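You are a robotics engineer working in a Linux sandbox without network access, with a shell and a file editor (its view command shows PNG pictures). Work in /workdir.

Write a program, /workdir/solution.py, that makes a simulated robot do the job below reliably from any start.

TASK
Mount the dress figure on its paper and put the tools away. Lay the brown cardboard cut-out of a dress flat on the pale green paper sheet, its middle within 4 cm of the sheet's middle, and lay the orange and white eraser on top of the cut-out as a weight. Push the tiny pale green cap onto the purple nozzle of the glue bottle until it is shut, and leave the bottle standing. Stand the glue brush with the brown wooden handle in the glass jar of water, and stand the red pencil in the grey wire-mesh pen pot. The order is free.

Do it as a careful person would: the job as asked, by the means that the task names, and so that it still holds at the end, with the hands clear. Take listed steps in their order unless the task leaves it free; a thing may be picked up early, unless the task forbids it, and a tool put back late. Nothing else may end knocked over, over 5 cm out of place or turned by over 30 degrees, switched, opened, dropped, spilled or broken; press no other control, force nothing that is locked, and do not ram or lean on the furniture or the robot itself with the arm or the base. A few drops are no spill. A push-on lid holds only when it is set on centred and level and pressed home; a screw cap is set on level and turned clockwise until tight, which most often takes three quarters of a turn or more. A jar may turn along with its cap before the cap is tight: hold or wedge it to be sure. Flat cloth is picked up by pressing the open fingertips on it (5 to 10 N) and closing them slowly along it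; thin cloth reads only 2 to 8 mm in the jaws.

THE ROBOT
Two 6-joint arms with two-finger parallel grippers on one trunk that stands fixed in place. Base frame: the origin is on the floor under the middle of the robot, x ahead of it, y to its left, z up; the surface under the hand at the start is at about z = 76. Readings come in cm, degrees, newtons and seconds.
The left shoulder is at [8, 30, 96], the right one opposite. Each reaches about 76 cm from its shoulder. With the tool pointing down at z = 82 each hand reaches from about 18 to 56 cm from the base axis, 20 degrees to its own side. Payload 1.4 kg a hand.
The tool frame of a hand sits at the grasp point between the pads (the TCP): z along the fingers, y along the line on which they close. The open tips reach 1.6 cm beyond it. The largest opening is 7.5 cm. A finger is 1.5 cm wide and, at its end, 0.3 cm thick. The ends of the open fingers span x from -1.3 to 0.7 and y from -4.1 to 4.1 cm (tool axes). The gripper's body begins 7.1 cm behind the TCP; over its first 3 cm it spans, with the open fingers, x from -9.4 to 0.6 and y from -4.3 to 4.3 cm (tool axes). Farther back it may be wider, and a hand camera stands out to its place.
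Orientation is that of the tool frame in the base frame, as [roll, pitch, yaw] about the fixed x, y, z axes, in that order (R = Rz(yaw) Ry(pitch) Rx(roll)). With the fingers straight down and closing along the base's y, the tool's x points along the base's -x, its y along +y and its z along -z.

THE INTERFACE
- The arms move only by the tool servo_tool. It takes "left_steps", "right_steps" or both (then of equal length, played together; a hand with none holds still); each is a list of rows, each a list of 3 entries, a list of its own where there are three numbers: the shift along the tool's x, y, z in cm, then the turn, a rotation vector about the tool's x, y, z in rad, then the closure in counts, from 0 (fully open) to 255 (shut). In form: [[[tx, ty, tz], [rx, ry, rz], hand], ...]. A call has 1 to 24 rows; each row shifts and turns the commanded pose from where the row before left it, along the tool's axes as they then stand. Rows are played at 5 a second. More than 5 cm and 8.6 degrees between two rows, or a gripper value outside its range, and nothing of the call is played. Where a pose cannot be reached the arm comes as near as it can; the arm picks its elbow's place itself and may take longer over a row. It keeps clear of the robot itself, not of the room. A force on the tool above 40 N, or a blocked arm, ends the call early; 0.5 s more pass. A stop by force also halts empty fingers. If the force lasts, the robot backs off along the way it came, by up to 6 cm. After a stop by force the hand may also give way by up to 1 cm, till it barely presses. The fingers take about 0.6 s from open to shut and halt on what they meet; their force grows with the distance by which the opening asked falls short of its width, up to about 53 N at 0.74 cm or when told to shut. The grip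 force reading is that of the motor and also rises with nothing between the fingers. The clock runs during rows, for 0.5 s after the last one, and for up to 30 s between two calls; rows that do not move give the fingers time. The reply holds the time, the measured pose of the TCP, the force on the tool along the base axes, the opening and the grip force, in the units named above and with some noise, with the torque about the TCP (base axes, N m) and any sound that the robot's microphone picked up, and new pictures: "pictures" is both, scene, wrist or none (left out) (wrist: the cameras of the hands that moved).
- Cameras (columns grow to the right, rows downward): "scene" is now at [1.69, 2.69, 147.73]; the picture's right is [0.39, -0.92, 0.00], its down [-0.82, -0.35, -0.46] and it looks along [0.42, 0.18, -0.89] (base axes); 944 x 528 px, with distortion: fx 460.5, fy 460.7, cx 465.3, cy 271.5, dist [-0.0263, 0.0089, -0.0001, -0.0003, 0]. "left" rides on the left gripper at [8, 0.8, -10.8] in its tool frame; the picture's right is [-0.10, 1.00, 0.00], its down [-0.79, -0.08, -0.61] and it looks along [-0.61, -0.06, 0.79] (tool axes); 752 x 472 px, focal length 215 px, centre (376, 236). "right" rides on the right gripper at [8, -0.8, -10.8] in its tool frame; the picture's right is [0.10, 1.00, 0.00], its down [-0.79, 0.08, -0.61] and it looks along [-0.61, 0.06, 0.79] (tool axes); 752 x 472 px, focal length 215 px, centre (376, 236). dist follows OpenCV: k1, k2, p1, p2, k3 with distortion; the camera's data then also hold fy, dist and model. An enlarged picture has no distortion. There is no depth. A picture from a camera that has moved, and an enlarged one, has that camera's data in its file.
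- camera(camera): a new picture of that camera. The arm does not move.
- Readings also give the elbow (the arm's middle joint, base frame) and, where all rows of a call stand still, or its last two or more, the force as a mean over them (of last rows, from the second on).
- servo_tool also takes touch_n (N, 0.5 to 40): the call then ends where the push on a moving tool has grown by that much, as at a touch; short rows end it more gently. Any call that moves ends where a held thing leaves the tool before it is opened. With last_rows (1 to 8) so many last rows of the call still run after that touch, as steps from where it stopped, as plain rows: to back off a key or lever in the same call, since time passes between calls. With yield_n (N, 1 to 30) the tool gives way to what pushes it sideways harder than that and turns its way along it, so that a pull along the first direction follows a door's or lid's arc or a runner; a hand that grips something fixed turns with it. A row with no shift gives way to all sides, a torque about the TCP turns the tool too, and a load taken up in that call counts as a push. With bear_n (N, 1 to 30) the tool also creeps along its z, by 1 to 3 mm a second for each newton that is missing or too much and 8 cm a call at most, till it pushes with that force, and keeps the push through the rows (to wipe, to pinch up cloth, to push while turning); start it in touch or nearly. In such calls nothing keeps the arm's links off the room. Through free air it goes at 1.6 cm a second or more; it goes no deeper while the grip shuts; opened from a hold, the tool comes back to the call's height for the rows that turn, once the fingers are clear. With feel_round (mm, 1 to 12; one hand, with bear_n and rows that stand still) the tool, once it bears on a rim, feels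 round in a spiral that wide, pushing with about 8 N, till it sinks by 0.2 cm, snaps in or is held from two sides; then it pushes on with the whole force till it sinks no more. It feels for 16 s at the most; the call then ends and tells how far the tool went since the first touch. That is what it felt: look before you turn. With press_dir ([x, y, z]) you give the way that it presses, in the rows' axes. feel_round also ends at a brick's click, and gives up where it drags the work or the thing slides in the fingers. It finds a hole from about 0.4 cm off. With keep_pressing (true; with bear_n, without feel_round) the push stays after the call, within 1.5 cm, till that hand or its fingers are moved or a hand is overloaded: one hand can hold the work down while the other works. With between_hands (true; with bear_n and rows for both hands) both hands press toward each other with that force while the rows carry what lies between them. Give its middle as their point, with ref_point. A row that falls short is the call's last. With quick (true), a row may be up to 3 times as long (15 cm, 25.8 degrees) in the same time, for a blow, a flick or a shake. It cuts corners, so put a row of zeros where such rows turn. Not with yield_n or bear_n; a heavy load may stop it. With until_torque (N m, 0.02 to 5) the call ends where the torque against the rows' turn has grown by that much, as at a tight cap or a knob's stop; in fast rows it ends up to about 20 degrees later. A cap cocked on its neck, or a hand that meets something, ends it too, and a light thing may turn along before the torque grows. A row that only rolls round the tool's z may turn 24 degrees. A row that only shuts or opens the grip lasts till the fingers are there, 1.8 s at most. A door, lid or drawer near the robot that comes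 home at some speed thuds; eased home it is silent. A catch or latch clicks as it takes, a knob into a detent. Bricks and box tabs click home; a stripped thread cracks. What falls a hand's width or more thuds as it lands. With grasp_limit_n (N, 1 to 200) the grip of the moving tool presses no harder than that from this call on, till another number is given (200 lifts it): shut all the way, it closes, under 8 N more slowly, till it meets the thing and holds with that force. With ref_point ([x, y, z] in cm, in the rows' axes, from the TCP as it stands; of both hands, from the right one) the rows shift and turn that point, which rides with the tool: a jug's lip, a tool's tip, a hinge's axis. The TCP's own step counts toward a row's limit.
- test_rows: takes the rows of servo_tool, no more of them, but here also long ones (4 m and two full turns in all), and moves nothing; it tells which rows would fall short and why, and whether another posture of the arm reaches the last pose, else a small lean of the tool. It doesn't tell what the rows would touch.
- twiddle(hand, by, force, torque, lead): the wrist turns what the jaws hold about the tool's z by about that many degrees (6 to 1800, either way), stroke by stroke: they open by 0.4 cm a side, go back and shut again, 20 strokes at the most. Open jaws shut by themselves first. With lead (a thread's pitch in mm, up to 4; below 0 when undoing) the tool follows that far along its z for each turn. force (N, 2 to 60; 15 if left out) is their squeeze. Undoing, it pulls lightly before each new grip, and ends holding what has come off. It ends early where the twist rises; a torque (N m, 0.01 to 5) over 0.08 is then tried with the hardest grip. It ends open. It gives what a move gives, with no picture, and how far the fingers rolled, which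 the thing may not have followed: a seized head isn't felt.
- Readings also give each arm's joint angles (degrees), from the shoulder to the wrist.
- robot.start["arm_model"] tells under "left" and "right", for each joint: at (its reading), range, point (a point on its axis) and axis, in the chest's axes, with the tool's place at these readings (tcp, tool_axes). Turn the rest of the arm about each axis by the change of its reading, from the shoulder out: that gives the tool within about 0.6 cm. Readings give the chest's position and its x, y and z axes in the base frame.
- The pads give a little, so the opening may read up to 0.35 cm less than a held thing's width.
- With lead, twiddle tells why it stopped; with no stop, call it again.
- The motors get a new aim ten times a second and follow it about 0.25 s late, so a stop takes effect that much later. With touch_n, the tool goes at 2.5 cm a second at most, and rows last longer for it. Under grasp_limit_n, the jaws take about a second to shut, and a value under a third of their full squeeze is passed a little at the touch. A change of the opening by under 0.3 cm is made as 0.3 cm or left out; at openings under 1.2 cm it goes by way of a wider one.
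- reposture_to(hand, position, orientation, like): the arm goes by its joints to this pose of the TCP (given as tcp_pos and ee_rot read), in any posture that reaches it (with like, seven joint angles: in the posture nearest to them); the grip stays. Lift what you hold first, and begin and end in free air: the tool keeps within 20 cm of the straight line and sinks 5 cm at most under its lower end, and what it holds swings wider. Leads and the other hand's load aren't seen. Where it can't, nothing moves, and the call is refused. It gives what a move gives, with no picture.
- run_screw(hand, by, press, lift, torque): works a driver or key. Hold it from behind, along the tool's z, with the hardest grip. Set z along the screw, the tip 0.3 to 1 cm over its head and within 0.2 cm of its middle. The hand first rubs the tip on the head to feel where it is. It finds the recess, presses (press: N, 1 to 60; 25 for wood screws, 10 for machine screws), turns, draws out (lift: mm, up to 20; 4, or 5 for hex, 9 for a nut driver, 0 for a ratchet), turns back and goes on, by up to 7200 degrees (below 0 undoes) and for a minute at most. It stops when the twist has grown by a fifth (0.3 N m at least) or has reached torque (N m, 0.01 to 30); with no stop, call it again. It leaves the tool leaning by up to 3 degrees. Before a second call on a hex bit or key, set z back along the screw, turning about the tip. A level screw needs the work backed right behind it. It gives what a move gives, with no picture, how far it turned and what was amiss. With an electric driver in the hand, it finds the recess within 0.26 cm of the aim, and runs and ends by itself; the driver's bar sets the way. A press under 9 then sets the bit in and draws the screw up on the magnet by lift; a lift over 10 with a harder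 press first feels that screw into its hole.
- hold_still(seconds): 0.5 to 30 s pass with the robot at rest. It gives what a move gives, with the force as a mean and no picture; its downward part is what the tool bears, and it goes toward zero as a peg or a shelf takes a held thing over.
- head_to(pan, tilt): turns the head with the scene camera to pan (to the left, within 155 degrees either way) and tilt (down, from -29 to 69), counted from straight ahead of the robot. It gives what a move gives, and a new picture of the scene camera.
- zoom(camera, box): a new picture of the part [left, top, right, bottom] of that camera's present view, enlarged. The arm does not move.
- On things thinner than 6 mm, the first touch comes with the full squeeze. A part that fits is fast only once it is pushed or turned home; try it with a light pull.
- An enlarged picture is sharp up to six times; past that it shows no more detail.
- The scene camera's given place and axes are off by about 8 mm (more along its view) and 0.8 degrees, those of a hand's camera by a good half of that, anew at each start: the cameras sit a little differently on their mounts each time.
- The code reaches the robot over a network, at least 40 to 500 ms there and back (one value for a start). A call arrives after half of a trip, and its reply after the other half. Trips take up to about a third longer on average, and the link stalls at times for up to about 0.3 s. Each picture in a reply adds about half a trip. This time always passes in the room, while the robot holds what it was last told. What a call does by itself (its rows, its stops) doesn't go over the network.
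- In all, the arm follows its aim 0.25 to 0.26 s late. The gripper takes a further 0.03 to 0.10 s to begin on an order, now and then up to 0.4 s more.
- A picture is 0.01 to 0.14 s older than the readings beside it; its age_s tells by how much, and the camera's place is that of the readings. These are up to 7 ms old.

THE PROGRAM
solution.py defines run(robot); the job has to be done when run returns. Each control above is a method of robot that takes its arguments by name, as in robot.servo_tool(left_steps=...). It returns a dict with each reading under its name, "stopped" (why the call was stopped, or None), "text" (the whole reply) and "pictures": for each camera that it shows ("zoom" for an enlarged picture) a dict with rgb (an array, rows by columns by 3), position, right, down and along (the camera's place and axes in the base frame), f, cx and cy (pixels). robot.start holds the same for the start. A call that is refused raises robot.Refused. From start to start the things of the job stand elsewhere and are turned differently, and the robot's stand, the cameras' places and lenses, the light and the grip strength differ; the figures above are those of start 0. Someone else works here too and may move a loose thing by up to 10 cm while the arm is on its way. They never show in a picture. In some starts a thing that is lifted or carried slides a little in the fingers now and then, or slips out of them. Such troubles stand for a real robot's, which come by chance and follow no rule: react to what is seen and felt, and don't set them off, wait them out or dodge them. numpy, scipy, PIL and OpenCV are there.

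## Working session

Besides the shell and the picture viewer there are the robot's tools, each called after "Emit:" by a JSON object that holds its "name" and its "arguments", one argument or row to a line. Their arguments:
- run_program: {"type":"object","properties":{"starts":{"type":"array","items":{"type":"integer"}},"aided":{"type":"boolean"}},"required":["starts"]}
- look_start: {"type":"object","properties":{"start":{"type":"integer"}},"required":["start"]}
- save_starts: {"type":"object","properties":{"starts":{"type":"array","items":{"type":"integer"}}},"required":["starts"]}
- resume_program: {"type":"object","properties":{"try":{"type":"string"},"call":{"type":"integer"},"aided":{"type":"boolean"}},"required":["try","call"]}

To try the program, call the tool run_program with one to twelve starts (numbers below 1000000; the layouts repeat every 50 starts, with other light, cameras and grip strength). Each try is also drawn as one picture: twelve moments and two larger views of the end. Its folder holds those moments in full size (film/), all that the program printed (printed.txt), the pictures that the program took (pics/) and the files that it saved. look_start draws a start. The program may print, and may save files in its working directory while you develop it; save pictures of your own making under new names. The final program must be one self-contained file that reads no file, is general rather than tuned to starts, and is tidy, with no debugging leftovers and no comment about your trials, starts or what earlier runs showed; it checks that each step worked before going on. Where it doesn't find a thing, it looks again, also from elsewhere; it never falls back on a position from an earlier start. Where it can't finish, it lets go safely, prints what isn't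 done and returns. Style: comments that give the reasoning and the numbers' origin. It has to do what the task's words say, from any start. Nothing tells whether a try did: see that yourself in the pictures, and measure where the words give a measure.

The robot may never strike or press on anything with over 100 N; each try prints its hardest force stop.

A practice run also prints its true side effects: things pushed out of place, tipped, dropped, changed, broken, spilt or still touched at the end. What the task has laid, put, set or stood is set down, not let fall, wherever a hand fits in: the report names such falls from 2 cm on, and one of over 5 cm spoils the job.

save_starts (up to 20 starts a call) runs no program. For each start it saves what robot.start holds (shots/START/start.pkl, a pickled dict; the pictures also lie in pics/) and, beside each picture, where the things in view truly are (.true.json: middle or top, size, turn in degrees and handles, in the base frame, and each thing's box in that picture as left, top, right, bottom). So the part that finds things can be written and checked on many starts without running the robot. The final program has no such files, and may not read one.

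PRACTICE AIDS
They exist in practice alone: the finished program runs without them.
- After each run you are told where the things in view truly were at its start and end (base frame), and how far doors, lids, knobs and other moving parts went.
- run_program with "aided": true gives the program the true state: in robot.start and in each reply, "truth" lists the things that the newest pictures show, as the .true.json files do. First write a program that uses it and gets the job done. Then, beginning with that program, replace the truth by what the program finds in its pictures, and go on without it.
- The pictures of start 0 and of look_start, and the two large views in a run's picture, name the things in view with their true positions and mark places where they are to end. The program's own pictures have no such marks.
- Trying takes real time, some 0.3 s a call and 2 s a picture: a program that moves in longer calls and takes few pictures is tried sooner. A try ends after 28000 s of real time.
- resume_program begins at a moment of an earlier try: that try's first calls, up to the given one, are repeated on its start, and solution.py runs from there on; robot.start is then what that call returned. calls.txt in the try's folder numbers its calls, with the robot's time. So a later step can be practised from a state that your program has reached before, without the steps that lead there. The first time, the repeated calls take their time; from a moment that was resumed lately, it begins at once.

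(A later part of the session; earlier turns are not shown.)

```bash
cd /workdir && cat dev/parts/50_job.py
```

```text
# ---------------------------------------------------------------- the job

class Job:
    """Does the steps one by one, looking after each, and tries again what is not done."""

    TRIES = 7                           # for each step, counting the moves that only prepare it
    EASY = 4.5                          # a plan that costs more is near a limit or an obstacle

    def __init__(self, robot):
        # The standing things are sought first, so that no part of theirs is taken for a small thing.
        self.things = things = [Thing(name) for name in ("bottle", "pot", "jar", "sheet", "cut-out", "eraser",
                                                         "pencil", "brush")] + [Thing("cap", "fallen cap")]
        bottle, pot, jar, sheet, figure, eraser, pencil, brush, cap = things
        self.rig = Rig(robot)
        self.scout = Scout(self.rig, things)
        self.mounting = MountFigure(figure, sheet, things)
        self.weighing = WeighDown(eraser, self.mounting, things)
        # The sticks come last, as they make the vessels taller.
        self.steps = [self.mounting, self.weighing, CapBottle(cap, bottle, things),
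                      StandIn(pencil, pot, things), StandIn(brush, jar, things)]
        self.held = None                # (step, arm, hold) while a thing is in a hand

    def approach(self, thing, arm, hold, opening):
        """Brings the hand to 2 cm above its hold on a thing; returns the tool's pose for that hold."""
        planned, shape = tool_at(thing.pose, hold), thing.shape
        arm.open(opening)
        arm.travel(Space(arm, self.things, opening), arm.chain.solve(planned.p + HOVER * UP, planned.R))
        if not self.scout.measure(thing, arm):
            thing.shown = np.inf
            raise Trouble(f"the {thing.name} is not to be seen from above")
        tool = tool_at(thing.pose, hold)
        space = Space(arm, [other for other in self.things if other is not thing], opening)
        if (thing.shape is not shape or norm(rotvec(tool.R @ planned.R.T)) > rad(20)
                or not np.isfinite(best_pose(space, tool[None], HOVER))):
            raise Trouble(f"the {thing.name} lies otherwise than planned for")
        arm.slide(tool.p + 2.0 * UP, tool.R)
        arm.settle(tool.p + 2.0 * UP, 0.15, 0.7)
        thing.shown, thing.laid, thing.vessel = np.inf, False, None
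        return tool

    def rake(self, thing, arm, holds):
        """Draws the fingertips through `holds`, bearing down with 2.5 N and pulling against 1.5 N of friction."""
        tool = self.approach(thing, arm, holds[0], 0.0)
        arm.touch_down(tool.p, tool.R)
        path = tool_at(thing.pose, holds[1:])
        stroke = (path.p[-1] - tool.p) * [1, 1, 0]
        commands = arm.commands(arm.reach(path.p + (arm.pose[0] - tool.p) * UP, path.R), 0.2)
        self.rig.send({arm: list(commands + arm.lead(1.5 * unit(stroke) - 2.5 * UP))})
        thing.p = thing.p + stroke - 1.2 * unit(stroke)
        arm.slide(arm.pose[0] + HOVER * UP, path.R[-1])

    def gripping(self, step, arm):
        return arm.closure == 255 and step.grip.widths[0] < arm.width < step.grip.widths[1]

    def carrying(self):
        step, arm, hold = self.held
        return Space(arm, step.others, arm.width, load_spheres(step.thing.shape, hold))

    def pick(self, step, arm, hold):
        thing, grip = step.thing, step.grip
        tool = self.approach(thing, arm, hold, grip.opening)
        if grip.touches:
            arm.touch_down(tool.p, tool.R)
            if step.on_sheet(tool):
                arm.lift_off()          # tips that bear on paper would bunch it up and take it along
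        else:
            arm.slide(tool.p, tool.R, 0.15)
            arm.settle(tool.p, 0.15, 0.25)
        hold = held_at(Poses(*arm.pose), thing)
        hold.p[1] = 0                   # the jaws centre what they shut on
        arm.shut(grip.squeeze)
        if not self.gripping(step, arm):
            raise Trouble(f"the jaws did not close on the {thing.name}")
        self.held = step, arm, hold
        lifts = tool.p + np.outer([HOVER, LOW - thing.shape.level], UP)
        gaps = self.carrying().gaps(arm.reach(lifts, tool.R))[0]
        arm.slide(lifts[int(gaps[0] < min(0.8, gaps[1] - 0.3))], tool.R)

    def bring(self, step):
        """Carries the held thing to above its place, and returns the tool's pose for setting it down."""
        thing, target = step.thing, step.target
        trusted = step.sheltered        # the plate and the arm hide that target, and each way in is a risk
        for _ in range(6):
            _, arm, hold = self.held
            tool = step.release(arm, hold)
            if not np.isfinite(tool.cost):
                raise Trouble(f"this hold does not take the {thing.name} to its place")
            space, above = self.carrying(), arm.reach(tool.p + step.rise * UP, tool.R)
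            changed = None
            if thing.shape.stick and space.obscurity(above, hold) > Scout.DIM:
                self.scout.make_way(space, above, lambda q: space.obscurity(q, hold))
                changed = self.scout.slid(thing, arm, hold)
            if not changed:
                arm.travel(space, above, 0.7)
                arm.settle(tool.p + step.rise * UP, 0.25, 0.6)
                changed = self.scout.slid(thing, arm, hold)
            if not self.gripping(step, arm):
                raise Trouble(f"the {thing.name} has slipped out")
            if changed:
                self.held = step, arm, changed
                continue
            if target is None:
                return tool
            before = target.p
            if not self.scout.measure(target, arm) and not trusted:      # it has been moved, or the arm hides it
                if not self.scout.refind(target, space):
                    raise Trouble(f"the {target.name} is not where it was")
                trusted = norm(target.p - before) < 1.2
            elif norm(target.p - before) < 1.2:
                return Poses(tool.p + target.p - before, tool.R)
        raise Trouble(f"the {thing.name} or its place keeps shifting")

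    def put(self, step):
        """Sets the held thing down; it is let go only if it has come down well, and its target is still there."""
        thing, target = step.thing, step.target
        for attempt in range(3):
            tool = self.bring(step)
            _, arm, hold = self.held
            with contextlib.suppress(Trouble):
                if step.set_down(arm, tool) and (attempt > 0 or target is None or thing.fast or not (
                        self.scout.remains(target, arm) < 0.45 or self.scout.slid(thing, arm, hold))):
                    break
            arm.slide(tool.p + step.rise * UP, tool.R, 0.2)     # straight back, out of the vessel or off the nozzle
        else:
            raise Trouble(f"the {thing.name} does not go into its place")
        thing.p, thing.R = None if thing.fast else tool.p + tool.R @ hold.p, tool.R @ hold.R
        thing.laid, thing.vessel = True, target if isinstance(step, StandIn) else None
        self.held = None
        arm.open(step.grip.opening, 2)
        arm.slide(arm.pose[0] + step.way_out(tool), tool.R)

    def work(self, step):
        """Does a step, or where that is hard a move that makes it easier."""
        arms, room = self.rig.arms, self.scout.room()
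        if step is self.mounting and self.weighing.thing.p is not None and self.weighing.met():
            step = SetAside(self.weighing, arms, room)          # the figure is to be laid anew, under its weight
        if step.thing.shape.flat and min(step.grasp_costs(arm).min() for arm in arms) > self.EASY:
            cost, *rake = plan_rake(step, arms, room)
            if cost < step.plan(arms)[0] + 2:
                return self.rake(step.thing, *rake)
        cost, arm, hold = step.plan(arms)
        if cost > self.EASY and step.target:
            relay = SetAside(step, arms, room)
            other, *grasp = relay.plan(arms)
            if other < min(cost - 2, 20):
                step, (arm, hold) = relay, grasp
        if arm is None:
            raise Trouble(f"no arm can take the {step.thing.name} to its place")
        self.pick(step, arm, hold)
        self.put(step)

    def let_go(self):
        """After trouble: sets down what is still held, and lifts the open hands off the table."""
        if self.held:
            step, arm, _ = self.held
            self.rig.send({arm: [arm.command]}, rest=3)         # jaws that have lost their thing need time to shut
            if self.gripping(step, arm):
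                try:
                    self.put(SetAside(step, self.rig.arms, self.scout.room()))
                except Trouble:
                    p, R = arm.pose
                    if self.gripping(step, arm):
                        arm.touch_down(p, R, p[2] - TABLE)
            if self.held:
                self.held, step.thing.p = None, None
        for arm in self.rig.arms:
            p, R = arm.pose
            if arm.closure == 255:
                arm.open(min(arm.width + 2.5, arm.FULL), 2)
            if p[2] < TABLE + HOVER:
                arm.slide(p + 3 * UP, R)

    def do(self):
        tries, troubled = dict.fromkeys(self.steps, 0), False
        for _ in range(self.TRIES * len(self.steps)):
            try:
                if troubled:
                    troubled = False
                    self.let_go()
                self.scout.review()
                due = [step for step in self.steps if step.ready() and not step.done() and tries[step] < self.TRIES]
                if not due:
                    break
                tries[due[0]] += 1
                self.work(due[0])
            except Trouble as trouble:
                print(f"Looking again: {trouble}")
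                troubled = True
        undone = [step.text for step in self.steps if not step.done()]
        print("Not done: " + "; ".join(undone) if undone else "Done: all five steps are checked.")


def run(robot):
    Job(robot).do()
```

```bash
cd /workdir && cat dev/parts/35_plan.py
```

```text
# ---------------------------------------------------------------- the steps

HOVER = 4.5                             # the hand looks from this far above a grasp
LOW = 2.4                               # a height between the sheet's curled edge (1.4) and the robot's plate (4)
YAWS = rad(np.arange(0, 360, 10))


def held_at(tool, thing):
    """The thing's pose in the frame of the tool: a hold."""
    return Poses(apply(inverse(tool.R), thing.p - tool.p), inverse(tool.R) @ thing.R, tool.cost)


def tool_at(place, hold):
    """The tool's pose when the thing, held so, is at a place."""
    R = place.R @ inverse(hold.R)
    return Poses(place.p - apply(R, hold.p), R, place.cost + hold.cost)


class Grip:
    """How a thing is pinched off the table.

    The jaws come down at `opening`, shut with `squeeze` newtons and must then read between `widths`.
    The pads pass through the thing `height` above the table, at one of the `stations` (x along the
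    thing, cost), with the tips `lowest` above the table; at 0 they feel for it.
    Tilts are about the line of closing, positive with the camera underneath, and cost 1 at `ease`.
    Rolls lift one finger above the other. Jaws that come down at a skew turn the thing as they shut;
    a tilt then helps to reach a thing that lies across the arm. Angles are in degrees.
    """

    TILTS = (-20, -10, 0, 10, 20, 30, 40, 48)       # beyond these the hand's body meets the table

    def __init__(self, opening, widths, squeeze, stations, height, lowest, ease,
                 yaws=(0, 180), tilts=TILTS, rolls=(0,), skews=(0,)):
        self.opening, self.widths, self.squeeze, self.touches = opening, widths, squeeze, lowest == 0
        k, yaw, tilt, roll, skew = grid(range(len(stations)), rad(yaws), rad(tilts), rad(rolls), rad(skews))
        x, cost = np.array(stations, float)[k.astype(int)].T
        R = turn(2, yaw + skew) @ turn(0, roll) @ turn(1, -tilt) @ DOWN
        # The flat tip, 1.6 cm beyond the TCP, is 1.4 cm wide: a tilt puts its corner lower.
        tip = lowest + 0.68 * np.abs(R[:, 2, 0]) + 1.5 * np.abs(R[:, 2, 1])
        p = np.outer(x, [1, 0, 0]) + height * UP + R[..., 2] * ((tip - height) / R[:, 2, 2] - 1.6)[:, None]
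        self.tools = Poses(p, R, cost + (tilt / rad(ease)) ** 2 + (roll / rad(10)) ** 2 + (skew / rad(35)) ** 2)


GRIPS = {
    # Across the waist or the stand's stem, and too lightly to buckle the card.
    # Tilted any further, the tips would hold the card's thin edge with their corners only.
    SHAPES["cut-out"]: Grip(5.0, (0.9, 4.2), 16, [(2.95, 0), (-5.8, 0.2)], 0.15, 0, 14, tilts=(-10, 0, 10)),
    SHAPES["eraser"]: Grip(5.6, (0.7, 3.4), 15, [(0, 0)], 0.7, 0.2, 30, rolls=(-10, 0, 10), skews=(-30, -15, 0, 15, 30)),
    # The tips stay above the rim, which goes down to the bottle's collar.
    SHAPES["cap"]: Grip(3.6, (0.6, 1.7), 30, [(0, 0)], 1.3, 0.8, 12, range(0, 360, 10), (-10, 0, 10, 20, 30)),
    # Leaning over its top, so that the hand is above it once it is upright again.
    SHAPES["fallen cap"]: Grip(3.6, (0.6, 1.7), 30, [(1.4, 0)], 0.62, 0, 90, tilts=(-20, 0, 20, 30, 40, 48)),
    # So far toward an end that the fingers stay above the vessel's rim.
    SHAPES["pencil"]: Grip(3.2, (0.25, 1.3), 40, [(x * s, cost) for x, cost in ((3.5, 0.3), (5, 0), (6.5, 0.5))
                                                  for s in (-1, 1)], 0.4, 0, 60),
    SHAPES["brush"]: Grip(3.2, (0.25, 1.4), 40, [(-3.5, 0.3), (-5, 0), (-6.5, 0.5)], 0.6, 0, 60),
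}


def best_pose(space, tools, rise):
    """The tool poses' costs with the arm's strain added, there and `rise` above."""
    low, high = (space.chain.solve(tools.p + up * UP, tools.R) for up in (0, rise))
    cost = np.where(np.minimum(space.slack(low), space.slack(high)) > 2, tools.cost, np.inf)
    usable = np.isfinite(cost)
    cost[usable] += space.strain(low[usable]) + 0.5 * space.strain(high[usable])
    return cost


def swung(tools, rise, ahead, yaw):
    """The tool poses lifted, moved away from the robot and turned about the vertical."""
    return Poses(tools.p + [ahead, 0, rise], turn(2, yaw) @ tools.R)


class Step:
    """Carrying a thing to a place on, or in, its target."""

    height = 0.05                       # of a flat thing's origin, once it lies on its target

    def __init__(self, thing, target, things):
        self.thing, self.target = thing, target
        self.others = [other for other in things if other is not thing]

    @property
    def sheltered(self):
        """Whether a flat thing must go partly under the robot's plate."""
        return self.thing.shape.flat and self.target is not None and self.target.p[0] < EDGE + 5

    @property
    def rise(self):
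        """The thing comes down to its place from this far above."""
        return LOW - self.height if self.sheltered else 4.0

    @property
    def grip(self):
        return GRIPS[self.thing.shape]

    def holds(self):
        shape = self.thing.shape
        return held_at(self.grip.tools, Poses(shape.level * UP, shape.rest))

    def ready(self):
        return self.thing.p is not None and self.target.p is not None

    def done(self):
        return self.ready() and self.thing.laid and self.met()

    def release_space(self, arm, hold):
        load = load_spheres(self.thing.shape, hold) if self.thing.shape.flat else NO_LOAD
        return Space(arm, self.others, self.grip.opening - 1.5, load)

    def on_sheet(self, tools):
        """For poses of the tool, whether an open fingertip would be over the sheet."""
        sheet = next(thing for thing in self.others if thing.name == "sheet")
        tips = [tools.p + apply(tools.R, [0, side * self.grip.opening / 2, 1.6]) for side in (-1, 1)]
        return sheet.p is not None and np.any(np.all(np.abs((tips - sheet.p) @ sheet.R[:, :2]) < np.add(SHEET, 1), -1), 0)

    def grasp_costs(self, arm, shift=0.0):
        """What it costs the arm to take each hold, were the thing shifted so far."""
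        tools = tool_at(Poses(self.thing.p + shift, self.thing.R), self.holds())
        tools.cost += 2 * self.on_sheet(tools)
        return best_pose(Space(arm, self.others, self.grip.opening), tools, HOVER)

    def release(self, arm, hold):
        """The best pose of the tool for setting the thing down; the nearer to straight down the better."""
        tools = tool_at(self.places(), Poses(hold.p, hold.R))
        tools.cost += (1 + tools.R[:, 2, 2]) ** 2
        space = self.release_space(arm, hold)
        tools.cost = best_pose(space, tools, self.rise)
        if np.isfinite(tools.cost).any():
            tools = tools[np.isfinite(tools.cost)]
            tools.cost += self.drawbacks(space, tools, hold)
        return tools[tools.cost.argmin()]

    def drawbacks(self, space, tools, hold):
        """Further costs of reachable poses for setting down: under the plate there must also be a way in."""
        costs, best = np.full(len(tools.p), np.inf), np.argsort(tools.cost)[:20]
        costs[best] = self.sheltered and np.min([
            best_pose(space, swung(tools[best], self.rise, ahead, yaw), HOVER)
            + best_pose(space, swung(tools[best], self.rise, ahead / 2, yaw / 2), 0) for ahead, yaw in Space.EXITS], 0) / 2
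        return costs

    def plan(self, arms):
        """The cheapest way to do the step with one hold: (cost, arm, hold)."""
        holds, best = self.holds(), (np.inf, None, None)
        for arm in arms:
            costs = self.grasp_costs(arm)
            for k in np.argsort(costs):
                if costs[k] >= best[0] - 0.1:
                    break
                cost = costs[k] + self.release(arm, holds[k]).cost
                if cost < best[0]:
                    best = cost, arm, holds[k]
        return best

    def set_down(self, arm, tool):
        """Lowers till the thing is borne, and eases off so that parting fingers drag no paper along.

        Tells if the thing has come down to its place.
        """
        arm.slide(tool.p + 0.8 * UP, tool.R, 0.3)
        arm.touch_down(tool.p, tool.R)
        arm.slide(arm.pose[0] + 0.15 * UP, tool.R, 0.1)
        return True

    def way_out(self, tool):
        return max(self.rise, 2.5) * UP


class MountFigure(Step):
    text = "lay the cut-out on the sheet"

    def places(self):
        """The sheet's middle, or up to 2.6 cm off it where the arm needs that, or to bare the skirt for the weight."""
        yaw, off, way = grid(YAWS, [0, 1.3, 2.6], rad([-45, 0, 45]))
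        p = self.target.p + off[:, None] * heading(way) + self.height * UP
        covered = np.maximum(EDGE + 4 - (p[:, 0] - 2.8 * np.cos(yaw)), 0)
        return Poses(p, turn(2, yaw), (off / 2.2) ** 2 + 2.5 * (covered - covered.min()))

    def met(self):
        """The task allows 4 cm; the rest is left for the error of measuring."""
        return norm(self.thing.p - self.target.p) < 3.5


class WeighDown(Step):
    text = "lay the eraser on the cut-out"
    height = 0.9

    def __init__(self, thing, mounting, things):
        super().__init__(thing, mounting.thing, things)
        self.mounting = mounting

    def ready(self):
        return super().ready() and self.mounting.done()

    def places(self):
        """On the skirt, the figure's broadest part, and best along the figure."""
        yaw, x = grid(YAWS, [-0.9, -2.0, -2.8, 0.2])
        p = self.target.p + np.outer(x, self.target.R[:, 0]) + self.height * UP
        return Poses(p, turn(2, yaw) @ self.target.R, 0.7 * np.sin(yaw) ** 2 + 0.5 * np.abs(x + 0.9))

    def met(self):
        """The sleeve's middle is 1.2 cm from the eraser's own; the card must bear both."""
        x, y, _ = (self.thing.p - self.target.p) @ self.target.R
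        return abs(y) < np.interp(x, *np.transpose(DRESS), 0, 0) - 0.8


class CapBottle(Step):
    text = "push the cap onto the bottle"
    rise = 3.5

    def __init__(self, thing, target, things):
        super().__init__(thing, target, things)
        self.aims = itertools.cycle([0.0, 0.4, -0.4])

    def release_space(self, arm, hold):
        """The fingers are meant to come right up to the nozzle."""
        space = super().release_space(arm, hold)
        space.cylinders = [c for c in space.cylinders if norm(c[0] - self.target.at(SEAT)) > 2]
        return space

    def places(self):
        return Poses(np.tile(self.target.at(SEAT), (len(YAWS), 1)), turn(2, YAWS) @ UPRIGHT)

    def set_down(self, arm, tool):
        """Threads the cap over the tip, then pushes along the bottle's axis till it snaps."""
        # Tilted jaws squeeze the cap away from the hand's camera, and seen from there its distance is the least
        # certain: so each new try aims a little nearer or farther.
        away = unit(-tool.R[:, 0] * [1, 1, 0])
        seat, tip = tool.p - away * (0.14 - 0.8 * tool.R[2, 0] + next(self.aims)), TIP - SEAT
        arm.inch(seat + (tip + 0.7) * UP, tool.R)
        arm.settle(seat + (tip + 0.7) * UP, 0.1, 0.3)
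        arm.rig.heard.clear()
        arm.inch(seat + (tip - 1.2) * UP, pace=0.08)
        if arm.pose[0][2] > seat[2] + tip - 0.45:       # the rim has met the tip
            return False
        for force in (20, 26, 32):      # push fits take up to 30 N
            arm.push(arm.chain.solve(seat, tool.R), force)
            if any("snap" in sound for sound in arm.rig.heard):
                self.thing.fast, self.target.shape = True, SHAPES["shut bottle"]
                self.target.shapes, self.target.shown = [self.target.shape], np.inf
                return True
        return False

    def done(self):
        return self.thing.fast and self.target.p is not None


class StandIn(Step):
    """Stands a stick in a vessel, its +x end down (the brush's bristles)."""

    def __init__(self, thing, target, things):
        super().__init__(thing, target, things)
        self.text = f"stand the {thing.name} in the {target.name}"
        self.depth = target.shape.bulk[0][1]

    @property
    def rise(self):
        return self.depth + 2.0

    def places(self):
        """The lower end just above the bottom; a lean keeps the shaft and that end equally far from the wall."""
        flips = np.arange(0, 6, self.thing.shape.symmetry)
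        yaw, lean, side, flip = grid(YAWS, rad([-18, 0, 10, 18]), rad([-15, 0, 15]), flips)
        down = turn(2, yaw) @ turn(0, side) @ turn(1, np.pi / 2 - lean)
        axis = down[..., 0]
        foot = self.target.p + 1.0 * UP - axis * [1, 1, 0] / axis[:, 2:] * (self.depth - 1) / 2
        slant = np.arccos(-axis[:, 2])
        return Poses(foot - self.thing.shape.bulk[0][1] * axis, down @ turn(2, flip), ((slant - rad(15)) / rad(15)) ** 2)

    def drawbacks(self, space, tools, hold):
        """Above the vessel the head should see the stick, to tell if it has pivoted."""
        return 2 * space.obscurity(space.chain.solve(tools.p + self.rise * UP, tools.R), hold)

    def set_down(self, arm, tool):
        """Goes in slowly, and no further if the end meets the rim: the soft arm then lags behind."""
        arm.slide(tool.p + (self.depth - 2.5) * UP, tool.R, 0.15)
        return arm.pose[0][2] < tool.p[2] + self.depth - 1.8 and super().set_down(arm, tool)

    def way_out(self, tool):
        return UP - 4 * tool.R[:, 2]

    def met(self):
        return abs(self.thing.R[2, 0]) > 0.7 and norm((self.thing.p - self.target.p)[:2]) < 5


class SetAside(Step):
    """Puts a step's thing on bare table, best where and how that step is easy with a new hold."""

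    def __init__(self, step, arms, room):
        super().__init__(step.thing, None, step.others)
        arms = arms if step.target and step.target.p is not None else []
        shape, holds = step.thing.shape, step.holds()
        x, y, yaw = grid(np.arange(26, 55, 4), np.arange(-40, 41, 4), YAWS[::3])
        p = np.column_stack([x, y, np.full(len(x), TABLE + shape.level)])
        width = np.min([room(p + s * shape.reach * heading(yaw)) for s in np.linspace(-1, 1, 5)], 0)
        spots = Poses(p, turn(2, yaw) @ shape.rest)[width >= min(4.0, np.sort(width)[-50])]
        onward = np.full(len(spots.p), 20.0)
        for arm in arms:
            later = np.array([step.release(arm, holds[k]).cost for k in range(len(holds.p))])
            for k in np.argsort(later + holds.cost)[:4]:
                cost = best_pose(Space(arm, self.others, self.grip.opening), tool_at(spots, holds[k]), HOVER)
                onward = np.minimum(onward, cost + later[k])
        spots.cost = onward
        self.spots = spots[np.argsort(onward)[:400]]

    def places(self):
        return self.spots


def tips_at(point, R, cost=0.0):
    """Poses of the shut tool that put the lowest corner of its tips at a point."""
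    corner = -np.tanh(10 * R[..., 2, :]) * [0.68, 0.3, 0] + 1.6 * UP
    return Poses(point - apply(R, corner), R, cost)


def strokes(space, starts, stride):
    """Leads the tips on from each start (point, attitude, cost) by equal strides, turning the hand as it needs.

    After each stride it yields the cheapest path so far, with its mean cost.
    """
    (points, R, fixed), each = starts, np.arange(len(starts[0]))
    turns = rad(6) * np.vstack([np.zeros(3), np.eye(3), -np.eye(3), np.transpose(grid(*[[-1, 1]] * 3))])
    path = [tips_at(points, R, best_pose(space, tips_at(points, R), HOVER))]
    while np.isfinite(path[-1].cost).any():
        options = tips_at(points + len(path) * stride, rot(turns)[:, None] @ path[-1].R, 2 * norm(turns)[:, None])
        options.cost = best_pose(space, options, HOVER)
        path.append(options[options.cost.argmin(0), each])
        costs = fixed + 2 * np.mean([poses.cost for poses in path], 0)
        k = costs.argmin()
        yield Poses([poses.p[k] for poses in path], [poses.R[k] for poses in path], costs[k])


def plan_rake(step, arms, room):
    """The best way to rake a flat thing along with the shut fingertips: (cost, arm, holds along the way).

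    The tips may lean out over it from any side, so they reach farther than a pinch, which must lie across it.
    They go down 1.2 cm behind it or, where they cannot, on its edge, and then have to trust to friction.
    """
    thing, best = step.thing, (np.inf, None, None)
    width, spine = thing.shape.edges[0].points[:, 1].max(), load_spheres(thing.shape, thing.pose)[:, :3]
    for skew, arm, side in itertools.product(rad([0, -17, 17, -34, 34, -50, 50]), arms, rad([90, -90])):
        way, out = thing.R @ heading(side + skew), thing.p - arm.chain.base
        yaw, tilt, spin, behind = grid(np.arctan2(out[1], out[0]) + rad(np.arange(-50, 51, 10)),
                                       rad([20, 35, 45, 50, 55, 59, 63]), rad(np.arange(-120, 121, 20)), [0.3, 1.2])
        points = thing.p * [1, 1, 0] + TABLE * UP - np.outer(width + behind, way) / np.cos(skew)
        R = turn(2, yaw) @ turn(1, -tilt) @ DOWN @ turn(2, spin)
        fixed = (tilt / rad(60)) ** 2 + (skew / rad(45)) ** 2 + 3 * (1.2 - behind)
        space = Space(arm, step.others, 0.0)
        costs = best_pose(space, tips_at(points, R, fixed), HOVER)
        if costs.min() >= best[0]:
            continue
        k = np.argsort(costs)[:8]
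        for path in itertools.islice(strokes(space, (points[k], R[k], fixed[k]), 1.5 * way), 2, 7, 2):
            shift = (1.5 * len(path.p) - 2.7) * way
            # Raked at a skew, the thing goes somewhere between the stroke's way and straight across itself.
            swept = spine + np.linspace(0, [shift, thing.R[:, 1] * (thing.R[:, 1] @ shift)], 4)[1:, :, None]
            knocks = sum(ramp(norm((swept - other.p)[..., :2]).min(-1) - other.shape.reach - width, 0.5, -2).mean()
                         for other in step.others if other.standing)
            # Till a pinch can take it, the thing should at least come nearer.
            onward = min(14 + norm(out + shift) - norm(out), *(step.grasp_costs(other, shift).min() for other in arms))
            cost = path.cost[0] + 8 * knocks + 4 * ramp(room(spine + shift).min() - width, 2.5, -0.5) + onward / 2
            if cost < best[0]:
                best = cost, arm, held_at(path, thing)
    return best
```

```bash
cd /workdir && cat dev/parts/30_motion.py dev/parts/28_body.py
```

```text
# ---------------------------------------------------------------- moving the arms

class Arm:
    """One arm. `motors` are its readings; `q` and `pose` are corrected by the calibration.

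    Each joint acts as a spring toward its command, against dry friction. So a command is put
    ahead by the joint's play in the direction of travel, and further ahead to make a force.
    """

    PLAY = rad([0.2, 0.65, 0.4, 0.3, 0.35, 0.3])            # measured by reversing each joint
    STICKY = [(1, rad(0.7)), (0, rad(0.35)), (2, rad(0.5))]     # joints, and the least moves that they follow
    STIFFNESS = np.array([8e3, 8e3, 8e3, 1e3, 1e3, 1e3])    # N cm per radian, measured by pressing on the table
    FULL = 7.5                                              # the largest opening

    def __init__(self, rig, side):
        start = rig.robot.start
        self.rig, self.side = rig, side
        self.nominal = Chain(start, side)                           # as the robot reckons
        self.chain, self.offset = Chain(start, side), np.zeros(6)   # as calibrated
        self.motors = self.command = self.nominal.read(start, side)
        p, R = self.nominal.pose(self.motors)
        eye, axes = camera_pose(start["pictures"][side])
        self.mount = R.T @ (eye - p), R.T @ axes
        self.closure, self.anchored = 0, False

    @property
    def q(self):
        return self.motors + self.offset

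    @property
    def pose(self):
        return self.chain.pose(self.q)

    @property
    def width(self):
        return self.rig.reply[self.side + "_width"]

    def commands(self, path, pace):
        """One command for each row along the joint waypoints, eased in and out.

        At pace 1 a row is 4 cm or 7 degrees (the limits are 5 cm and 8.6 degrees).
        """
        path = np.vstack([self.motors, np.reshape(path, (-1, 6)) - self.offset])
        dense = np.vstack([path[:1]] + [np.linspace(a, b, 13)[1:] for a, b in zip(path, path[1:])])
        p, R = self.chain.pose(dense)
        turns = np.maximum(norm(rotvec(inverse(R[:-1]) @ R[1:])), np.abs(np.diff(dense, axis=0)).max(1))
        length = np.r_[0, np.cumsum(np.maximum(norm(np.diff(p, axis=0)) / 4, turns / rad(7)) / pace + 1e-9)]
        shares = np.r_[0.45, np.ones(int(length[-1] + 0.2)), 0.6, 0.25]
        marks = np.r_[0, np.cumsum(shares)] / shares.sum() * length[-1]
        aims = np.column_stack([np.interp(marks, length, joint) for joint in dense.T])
        commands, lead = [], np.zeros(6)        # a joint that is to stand still is left slack, so that it cannot jerk
        for before, aim in zip(aims, aims[1:]):
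            pull = np.clip(np.abs(aim - before) / rad(0.05), 0, 1)
            lead = lead + pull * (self.PLAY * np.sign(aim - before) - lead)
            commands.append(aim + lead)
        return commands

    def rows(self, commands):
        """The rows that lead through the commands; a step too long for one row is split."""
        chain = [self.command]
        for command in commands:
            (a, b), (A, B) = self.chain.pose(np.array([chain[-1], command]))
            count = 1 + int(max(norm(b - a) / 4.8, norm(rotvec(A.T @ B)) / rad(8.3)))
            chain += list(np.linspace(chain[-1], command, count + 1)[1:])
        p, R = self.chain.pose(np.array(chain))
        shifts, turns = apply(inverse(R[:-1]), np.diff(p, axis=0)), rotvec(inverse(R[:-1]) @ R[1:])
        return [[shift.tolist(), turned.tolist(), self.closure] for shift, turned in zip(shifts, turns)]

    def anchor(self):
        """Gives the command as a whole pose: rows are relative, and each stop sets it anew, by a little."""
        p, R = self.nominal.pose(self.command)
        self.rig.call(self.rig.robot.reposture_to, hand=self.side, position=p.tolist(),
                      orientation=Rotation.from_matrix(R).as_euler("xyz", degrees=True).tolist(),
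                      like=list(self.rig.reply[self.side + "_joint angles"]))
        self.anchored = True

    def travel(self, space, q, pace=1.0):
        self.rig.send({self: self.commands(space.route(self.q, q), pace)}, rest=1)

    def reach(self, p, R):
        q = self.chain.solve(p, R)
        if not np.isfinite(q).all():
            raise Trouble("the arm cannot reach along its way")
        return q

    def slide(self, goal, R=None, pace=0.4):
        """Moves the TCP in a straight line, at the attitude R or else the present one."""
        p, now = self.pose
        line = np.linspace(p, goal, 2 + int(norm(goal - p) / 1.5))[1:]
        self.rig.send({self: self.commands(self.reach(line, now if R is None else R), pace)})

    def inch(self, goal, R=None, pace=0.3):
        """A short, exact move. A heavy joint that would move too little to break free is left alone,
        and the lighter ones make up for it, which turns the tool by a degree or two.
        """
        q, free = self.reach(goal, self.pose[1] if R is None else R), np.array([1, 1, 1, 1, 1, 0])
        for joint, least in self.STICKY:
            if abs(q[joint] - self.q[joint]) < least:
                q[joint], free[joint] = self.q[joint], 0
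                J = self.chain.jacobian(q)[:3] * free
                q += J.T @ np.linalg.solve(J @ J.T + 25 * np.eye(3), goal - self.chain.pose(q)[0])
        self.rig.send({self: self.commands(q, pace)})

    def settle(self, goal, across, upward):
        """Trims what friction leaves of the TCP's error, till it is within the two tolerances."""
        for _ in range(4):
            miss = goal - self.pose[0]
            if abs(miss[2]) > upward:
                self.inch(goal)
            elif norm(miss[:2]) > across:
                self.inch(goal - miss[2] * UP)

    def lead(self, force):
        """How far each joint's command must be ahead for the tool to push with a force."""
        return force @ self.chain.jacobian(self.q)[:3] / self.STIFFNESS

    def bear(self, force):
        """Makes the hand, where it is, bear down with this force."""
        self.rig.send({self: list(np.linspace(self.command, self.motors + self.lead(-force * UP), 5)[1:])})

    def touch_down(self, goal, R, beyond=1.6):
        """Lowers to `goal` and on by up to `beyond` till the hand meets something, and bears on that with 4 N.

        A step is what 2 N bend the arm by, but no less than friction leaves; lagging by one is a touch.
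        """
        step = np.clip(self.chain.jacobian(self.q)[2] @ self.lead(2 * UP), 0.3, 0.4)
        for depth in np.arange(step, beyond + step / 2, step):
            self.slide(goal - depth * UP, R, 0.12)
            if self.pose[0][2] > goal[2] - depth + 0.9 * step:
                return self.bear(4)

    def lift_off(self):
        """Rises from a touch to 0.5 to 2 mm above it. Friction swallows such small moves, so the aim creeps on."""
        (p, R), aim = self.pose, 0.08
        for _ in range(8):
            rise = self.pose[0][2] - p[2]
            if not 0.05 < rise < 0.2:
                self.slide(p + aim * UP, R, 0.1)
                aim += 0.04 * np.sign(0.12 - rise)

    def push(self, q, force):
        """Presses straight down with `force` from the posture q, or till the robot stops it, then lets up."""
        with contextlib.suppress(Trouble):
            self.rig.send({self: list(np.linspace(self.command, q - self.offset + self.lead(-force * UP), 9)[1:])}, rest=2)
        self.bear(0)

    def open(self, width, rows=1):
        """Sets the opening, over several rows where the fingers are to part gently."""
        for step in np.linspace(self.width, width, rows + 1)[1:]:
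            self.closure = int(255 * np.clip(1 - step / self.FULL, 0, 1))
            self.rig.send({self: [self.command]})

    def shut(self, squeeze):
        self.closure = 255
        self.rig.send({self: [self.command]}, rest=3, grasp_limit_n=squeeze)


class Rig:
    """The robot with its calibration: plays commands and takes pictures."""

    def __init__(self, robot):
        self.robot, self.reply, self.heard = robot, robot.start, []
        self.arms = [Arm(self, "left"), Arm(self, "right")]
        self.eye = np.array(robot.start["pictures"]["scene"]["position"])
        self.calibration = Calibration(self.arms)

    def note(self, reply):
        self.reply = reply
        self.heard.append(reply.get("heard") or "")
        for arm in self.arms:
            arm.motors = arm.nominal.read(reply, arm.side)

    def call(self, move, **arguments):
        """Makes a move and notes its readings; a move that is refused or cut short is trouble."""
        try:
            self.note(move(**arguments))
        except self.robot.Refused as refusal:
            raise Trouble(refusal) from None
        if self.reply["stopped"] or "out of reach" in self.reply["text"]:
            for arm in self.arms:       # the robot has put its commands back to where the arms are
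                arm.command, arm.anchored = arm.motors, False
            raise Trouble(self.reply["stopped"] or "a pose was out of reach")

    def send(self, commands, rest=0, **options):
        """Plays each arm's commands, all arms together, then `rest` still rows."""
        rows = {arm: arm.rows(own) for arm, own in commands.items()}
        count = max(map(len, rows.values())) + rest
        for arm, own in rows.items():
            own += [[[0, 0, 0], [0, 0, 0], arm.closure]] * (count - len(own))
        for part in np.array_split(np.arange(count), -(-count // 24)):
            steps = {arm.side + "_steps": own[part[0]:part[-1] + 1] for arm, own in rows.items()}
            self.call(self.robot.servo_tool, **steps, **options)
        for arm, own in commands.items():
            arm.command = own[-1]

    def view(self, picture, arm=None, white=None):
        if arm:
            return View(picture, lambda view: self.calibration.hand_camera_pose(arm, view.motors + view.sag), arm, white)
        given = camera_pose(picture)
        return View(picture, lambda view: self.calibration.scene_pose(given), white=white)

    def look(self, arm=None):
        """A picture from an arm's hand, or else from the head."""
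        camera = arm.side if arm else "scene"
        return self.view(self.robot.camera(camera=camera)["pictures"][camera], arm)

    def zoom(self, view, point, radius):
        """An enlargement that shows `radius` round a point; the camera must not have moved since `view`."""
        half = np.clip(view.f[0] * radius / norm(point - view.p), view.size[1] / 12, view.size[1] / 2)
        half = half * view.size / view.size[1]
        middle = np.clip(view.project(point), half, view.size - half)
        reply = self.robot.zoom(camera=view.arm.side if view.arm else "scene",
                                box=np.rint(np.r_[middle - half, middle + half]).astype(int).tolist())
        return self.view(reply["pictures"]["zoom"], view.arm, view.white)


# ---------------------------------------------------------------- keeping clear

NO_LOAD = np.zeros((0, 4))


def hand_spheres(width):
    """Rows of centre and radius, in tool axes, that fill the hand at an opening.

    A finger is a plate that widens from 1.4 cm at its tip to 10 cm at the palm, and thickens
    from 0.3 to 2.4 cm. Behind the palm come the motor, and the camera on its boom.
    """
    spheres = []
    for z, r, back, count in ((1.35, 0.25, -0.7, 2), (0, 0.4, -2.1, 3), (-1.6, 0.65, -3.6, 3),
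                              (-3.3, 0.9, -5.2, 4), (-5.2, 1.2, -8.6, 4)):
        spheres += [(x, side * (width / 2 + r), z, r) for x in np.linspace(0.65 - r, back, count) for side in (-1, 1)]
    spheres += [(x, y, -7.3, 1.4) for x in np.linspace(-0.6, -8.4, 4) for y in (-3, 0, 3)]
    return np.array(spheres + [(-4.4, 0, -11, 3.2), (-4.4, 0, -14.5, 3.2), (1, 0, -12.2, 1.5),
                               (5, 0, -12.2, 1.5), (8.8, 0, -11.9, 2.8)])


def arm_spheres(chain, q):
    """Centres and radii along the arm, from the wrist's motor back to the upper arm."""
    shoulder, elbow, wrist, pivot, link, _ = chain.skeleton(q)
    centres = [pivot - 5 * link[..., 0], pivot - 8 * link[..., 0], pivot]
    centres += [wrist + (elbow - wrist) * t for t in (0, 0.2, 0.4, 0.6, 0.8, 1)]
    centres += [elbow + (shoulder - elbow) * 0.25]
    return np.stack(centres, -2), np.array([3.5, 3.5, 3.5, 4.5, 4, 4, 4, 4.5, 5.5, 4.5])


def load_spheres(shape, hold):
    """Spheres, in tool axes, that fill a thing held at the pose `hold` in the tool's frame."""
    bulk = shape.bulk or [(-shape.reach, shape.reach, 0.6)]
    return np.array([[*(hold.p + x * hold.R[:, 0]), r] for low, high, r in bulk
                     for x in np.linspace(low + r, high - r, 2 + int((high - low) / 3))])


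def outside(beyond):
    """The signed distance to a box or cylinder, from the distances beyond each pair of its faces."""
    return norm(np.maximum(beyond, 0)) + np.minimum(beyond.max(-1), 0)


class Space:
    """The room for an arm at one opening and with one load, among the given things."""

    FLOOR = TABLE + 15.0                # travel above this passes over the bottle, the tallest thing
    # The robot's plate, by middle and half size. On it stand the mast and the arms' bases.
    PLATE = np.array([[0.0, 0.0, np.mean(PLATE_LEVELS)], [EDGE, 43.2, np.ptp(PLATE_LEVELS) / 2]])
    EXITS = list(itertools.product([5, 10], rad([0, 55, -55])))     # ways out from under it: shift ahead, and yaw
    POSTS = [(np.array([0.0, 0.0, 116.0]), UP, 30.0, 3.5), (np.array([6.0, 30.0, 92.0]), UP, 7.0, 5.5),
             (np.array([6.0, -30.0, 92.0]), UP, 7.0, 5.5)]

    def __init__(self, arm, things, width, load=NO_LOAD):
        self.arm, self.chain = arm, arm.chain
        self.hand, self.loaded = np.vstack([hand_spheres(width), load]), len(load)
        self.cylinders = self.POSTS + [(thing.at((low + high) / 2), thing.R[:, 0], (high - low) / 2, r)
                                       for thing in things if thing.p is not None for low, high, r in thing.shape.bulk]

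    def spheres(self, q):
        """Centres and radii: of the hand, of its load, and of the arm."""
        p, R = self.chain.pose(q)
        links, radii = arm_spheres(self.chain, q)
        return np.concatenate([p[..., None, :] + self.hand[:, :3] @ inverse(R), links], -2), np.r_[self.hand[:, 3], radii]

    def hidden(self, q, points):
        """For each posture, the share of the points that the arm, with 1 cm to spare, hides from the head."""
        (centres, radii), eye = Space(self.arm, [], 1.0).spheres(q), self.arm.rig.eye
        return covered(unit(points - eye), centres - eye, radii + 1.0).mean(-1)

    def obscurity(self, q, hold):
        """How badly the head sees the long end of a held stick: 0 if it sees all of it, and from the side."""
        (p, R), axis = self.chain.pose(q), hold.R[:, 0] * np.sign(hold.p @ hold.R[:, 0])
        points = p[..., None, :] + (hold.p + np.outer([-2, 0.5, 3, 5.5, 8], axis)) @ inverse(R)
        side = np.abs(np.sum(unit(p - self.arm.rig.eye) * R[..., 1], -1))
        return self.hidden(q, points) + 0.5 * ramp(side, 0.4, 0.05)

    def gaps(self, q):
        """For each posture: the least gap to anything, and the height of the lowest point."""
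        points, radii = self.spheres(q)
        (hand, links), link_radii = np.split(points, [len(self.hand)], -2), radii[len(self.hand):]
        gap = outside(np.abs(points - self.PLATE[0]) - self.PLATE[1])
        for middle, axis, half, radius in self.cylinders:
            along = (points - middle) @ axis
            out = np.stack([np.abs(along) - half, norm(points - middle - along[..., None] * axis) - radius], -1)
            gap = np.minimum(gap, outside(out))
        # The fingers' ends and the load may meet the table; the hand may not meet its own arm.
        height = points[..., 2] - TABLE
        raised = np.r_[self.hand[:len(self.hand) - self.loaded, 2] < -3, [False] * self.loaded, link_radii > 0]
        gap = np.minimum(gap, np.where(raised, height, 99)) - radii
        free = (self.hand[:, 2] > -6) | (self.hand[:, 0] > 4)
        own = norm(hand[..., free, None, :] - links[..., None, 4:, :]) - self.hand[free, 3, None] - link_radii[4:]
        return np.minimum(gap.min(-1), own.min((-1, -2))), (points[..., 2] - radii).min(-1)

    def slack(self, q):
        """Degrees to the nearest joint limit; the arm follows badly within 14 of a straight elbow."""
        low = np.maximum(self.chain.low, [-9, -9, rad(14) - self.chain.bend, -9, -9, -9])
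        motors = q - self.arm.offset
        return np.nan_to_num(np.degrees(np.minimum(motors - low, self.chain.high - motors)).min(-1), nan=-99)

    def strain(self, q):
        """A cost for each posture: it grows near limits and obstacles, and is infinite at them.

        A tightly folded arm costs too, as it is too stiff to touch things lightly.
        """
        slack = self.slack(q)
        cost, usable = np.full(slack.shape, np.inf), slack > 2
        gap = self.gaps(q[usable])[0]
        tight = 3 * ramp(gap, 3, 0.5) ** 2 + 4 * ramp(gap, 0.5, 0)
        cost[usable] = np.where(gap > 0, 2 * ramp(slack[usable], 14, 2) ** 2 + tight, np.inf)
        return cost + 3 * np.nan_to_num(ramp(q[..., 2], rad(128), rad(155))) ** 2

    def route(self, start, goal):
        """Joint waypoints that keep clear and do their travel above the floor level.

        The shortest way is sought in a graph of both ends, raised copies of them and a few high postures.
        """
        nodes = [start, goal]
        for q in (start, goal):
            p, R = self.chain.pose(q)
            inward = unit((self.chain.base - p) * [1, 1, 0])
            nodes += [self.chain.solve(p + side + up * UP, R) for up in (0, 5, 10, 15, 22)
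                      for side in (0 * UP, 4 * inward, 10 * inward, [5, 0, 0])][1:]
            if p[0] < EDGE + 15:
                nodes += [self.chain.solve(p + [ahead, 0, up], turn(2, yaw) @ R)
                          for ahead, yaw in self.EXITS for up in (0, 15)]
            nodes += [np.r_[q[0], rad([shoulder, 70, 60]), share * q[4:]] for shoulder in (5, 25) for share in (0, 1)]
        nodes = np.array(nodes)
        nodes = np.vstack([nodes[:2], nodes[2:][np.isfinite(self.strain(nodes[2:]))]])
        # An end that is tight or low already must not bar every way from it.
        gaps, lowest = self.gaps(nodes[:2])
        needed, ground = min(1.0, gaps.min() - 0.2), min(TABLE + 2.0, lowest.min() - 0.3)
        first, second = np.triu_indices(len(nodes), 1)
        q = np.linspace(nodes[first], nodes[second], 7)
        gap, low = self.gaps(q)
        steps = np.diff(self.chain.pose(q)[0], axis=0)
        turning = np.abs(q[1] - q[0]).max(-1)
        danger = 6 * ramp(low, self.FLOOR, self.FLOOR - 8) + 6 * ramp(gap, 4, 0.5) ** 2
        lengths = (norm(steps) + 10 * turning + (danger[1:] + danger[:-1]) / 2 * (norm(steps[..., :2]) + 10 * turning))
        graph = np.zeros((len(nodes),) * 2)
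        graph[first, second] = np.where((gap.min(0) > needed) & (low.min(0) > ground), 3 + lengths.sum(0), 0)
        while True:
            before = dijkstra(graph, directed=False, indices=1, return_predecessors=True)[1]
            if before[0] < 0:
                raise Trouble("there is no clear way")
            way = [0]
            while way[-1] != 1:
                way.append(before[way[-1]])
            gap, low = self.gaps(np.linspace(nodes[way[:-1]], nodes[way[1:]], 40))
            blocked = np.flatnonzero((gap.min(0) <= needed) | (low.min(0) <= ground))
            if len(blocked) == 0:
                return nodes[way[1:]]
            for k in blocked:
                graph[way[k], way[k + 1]] = graph[way[k + 1], way[k]] = 0
```

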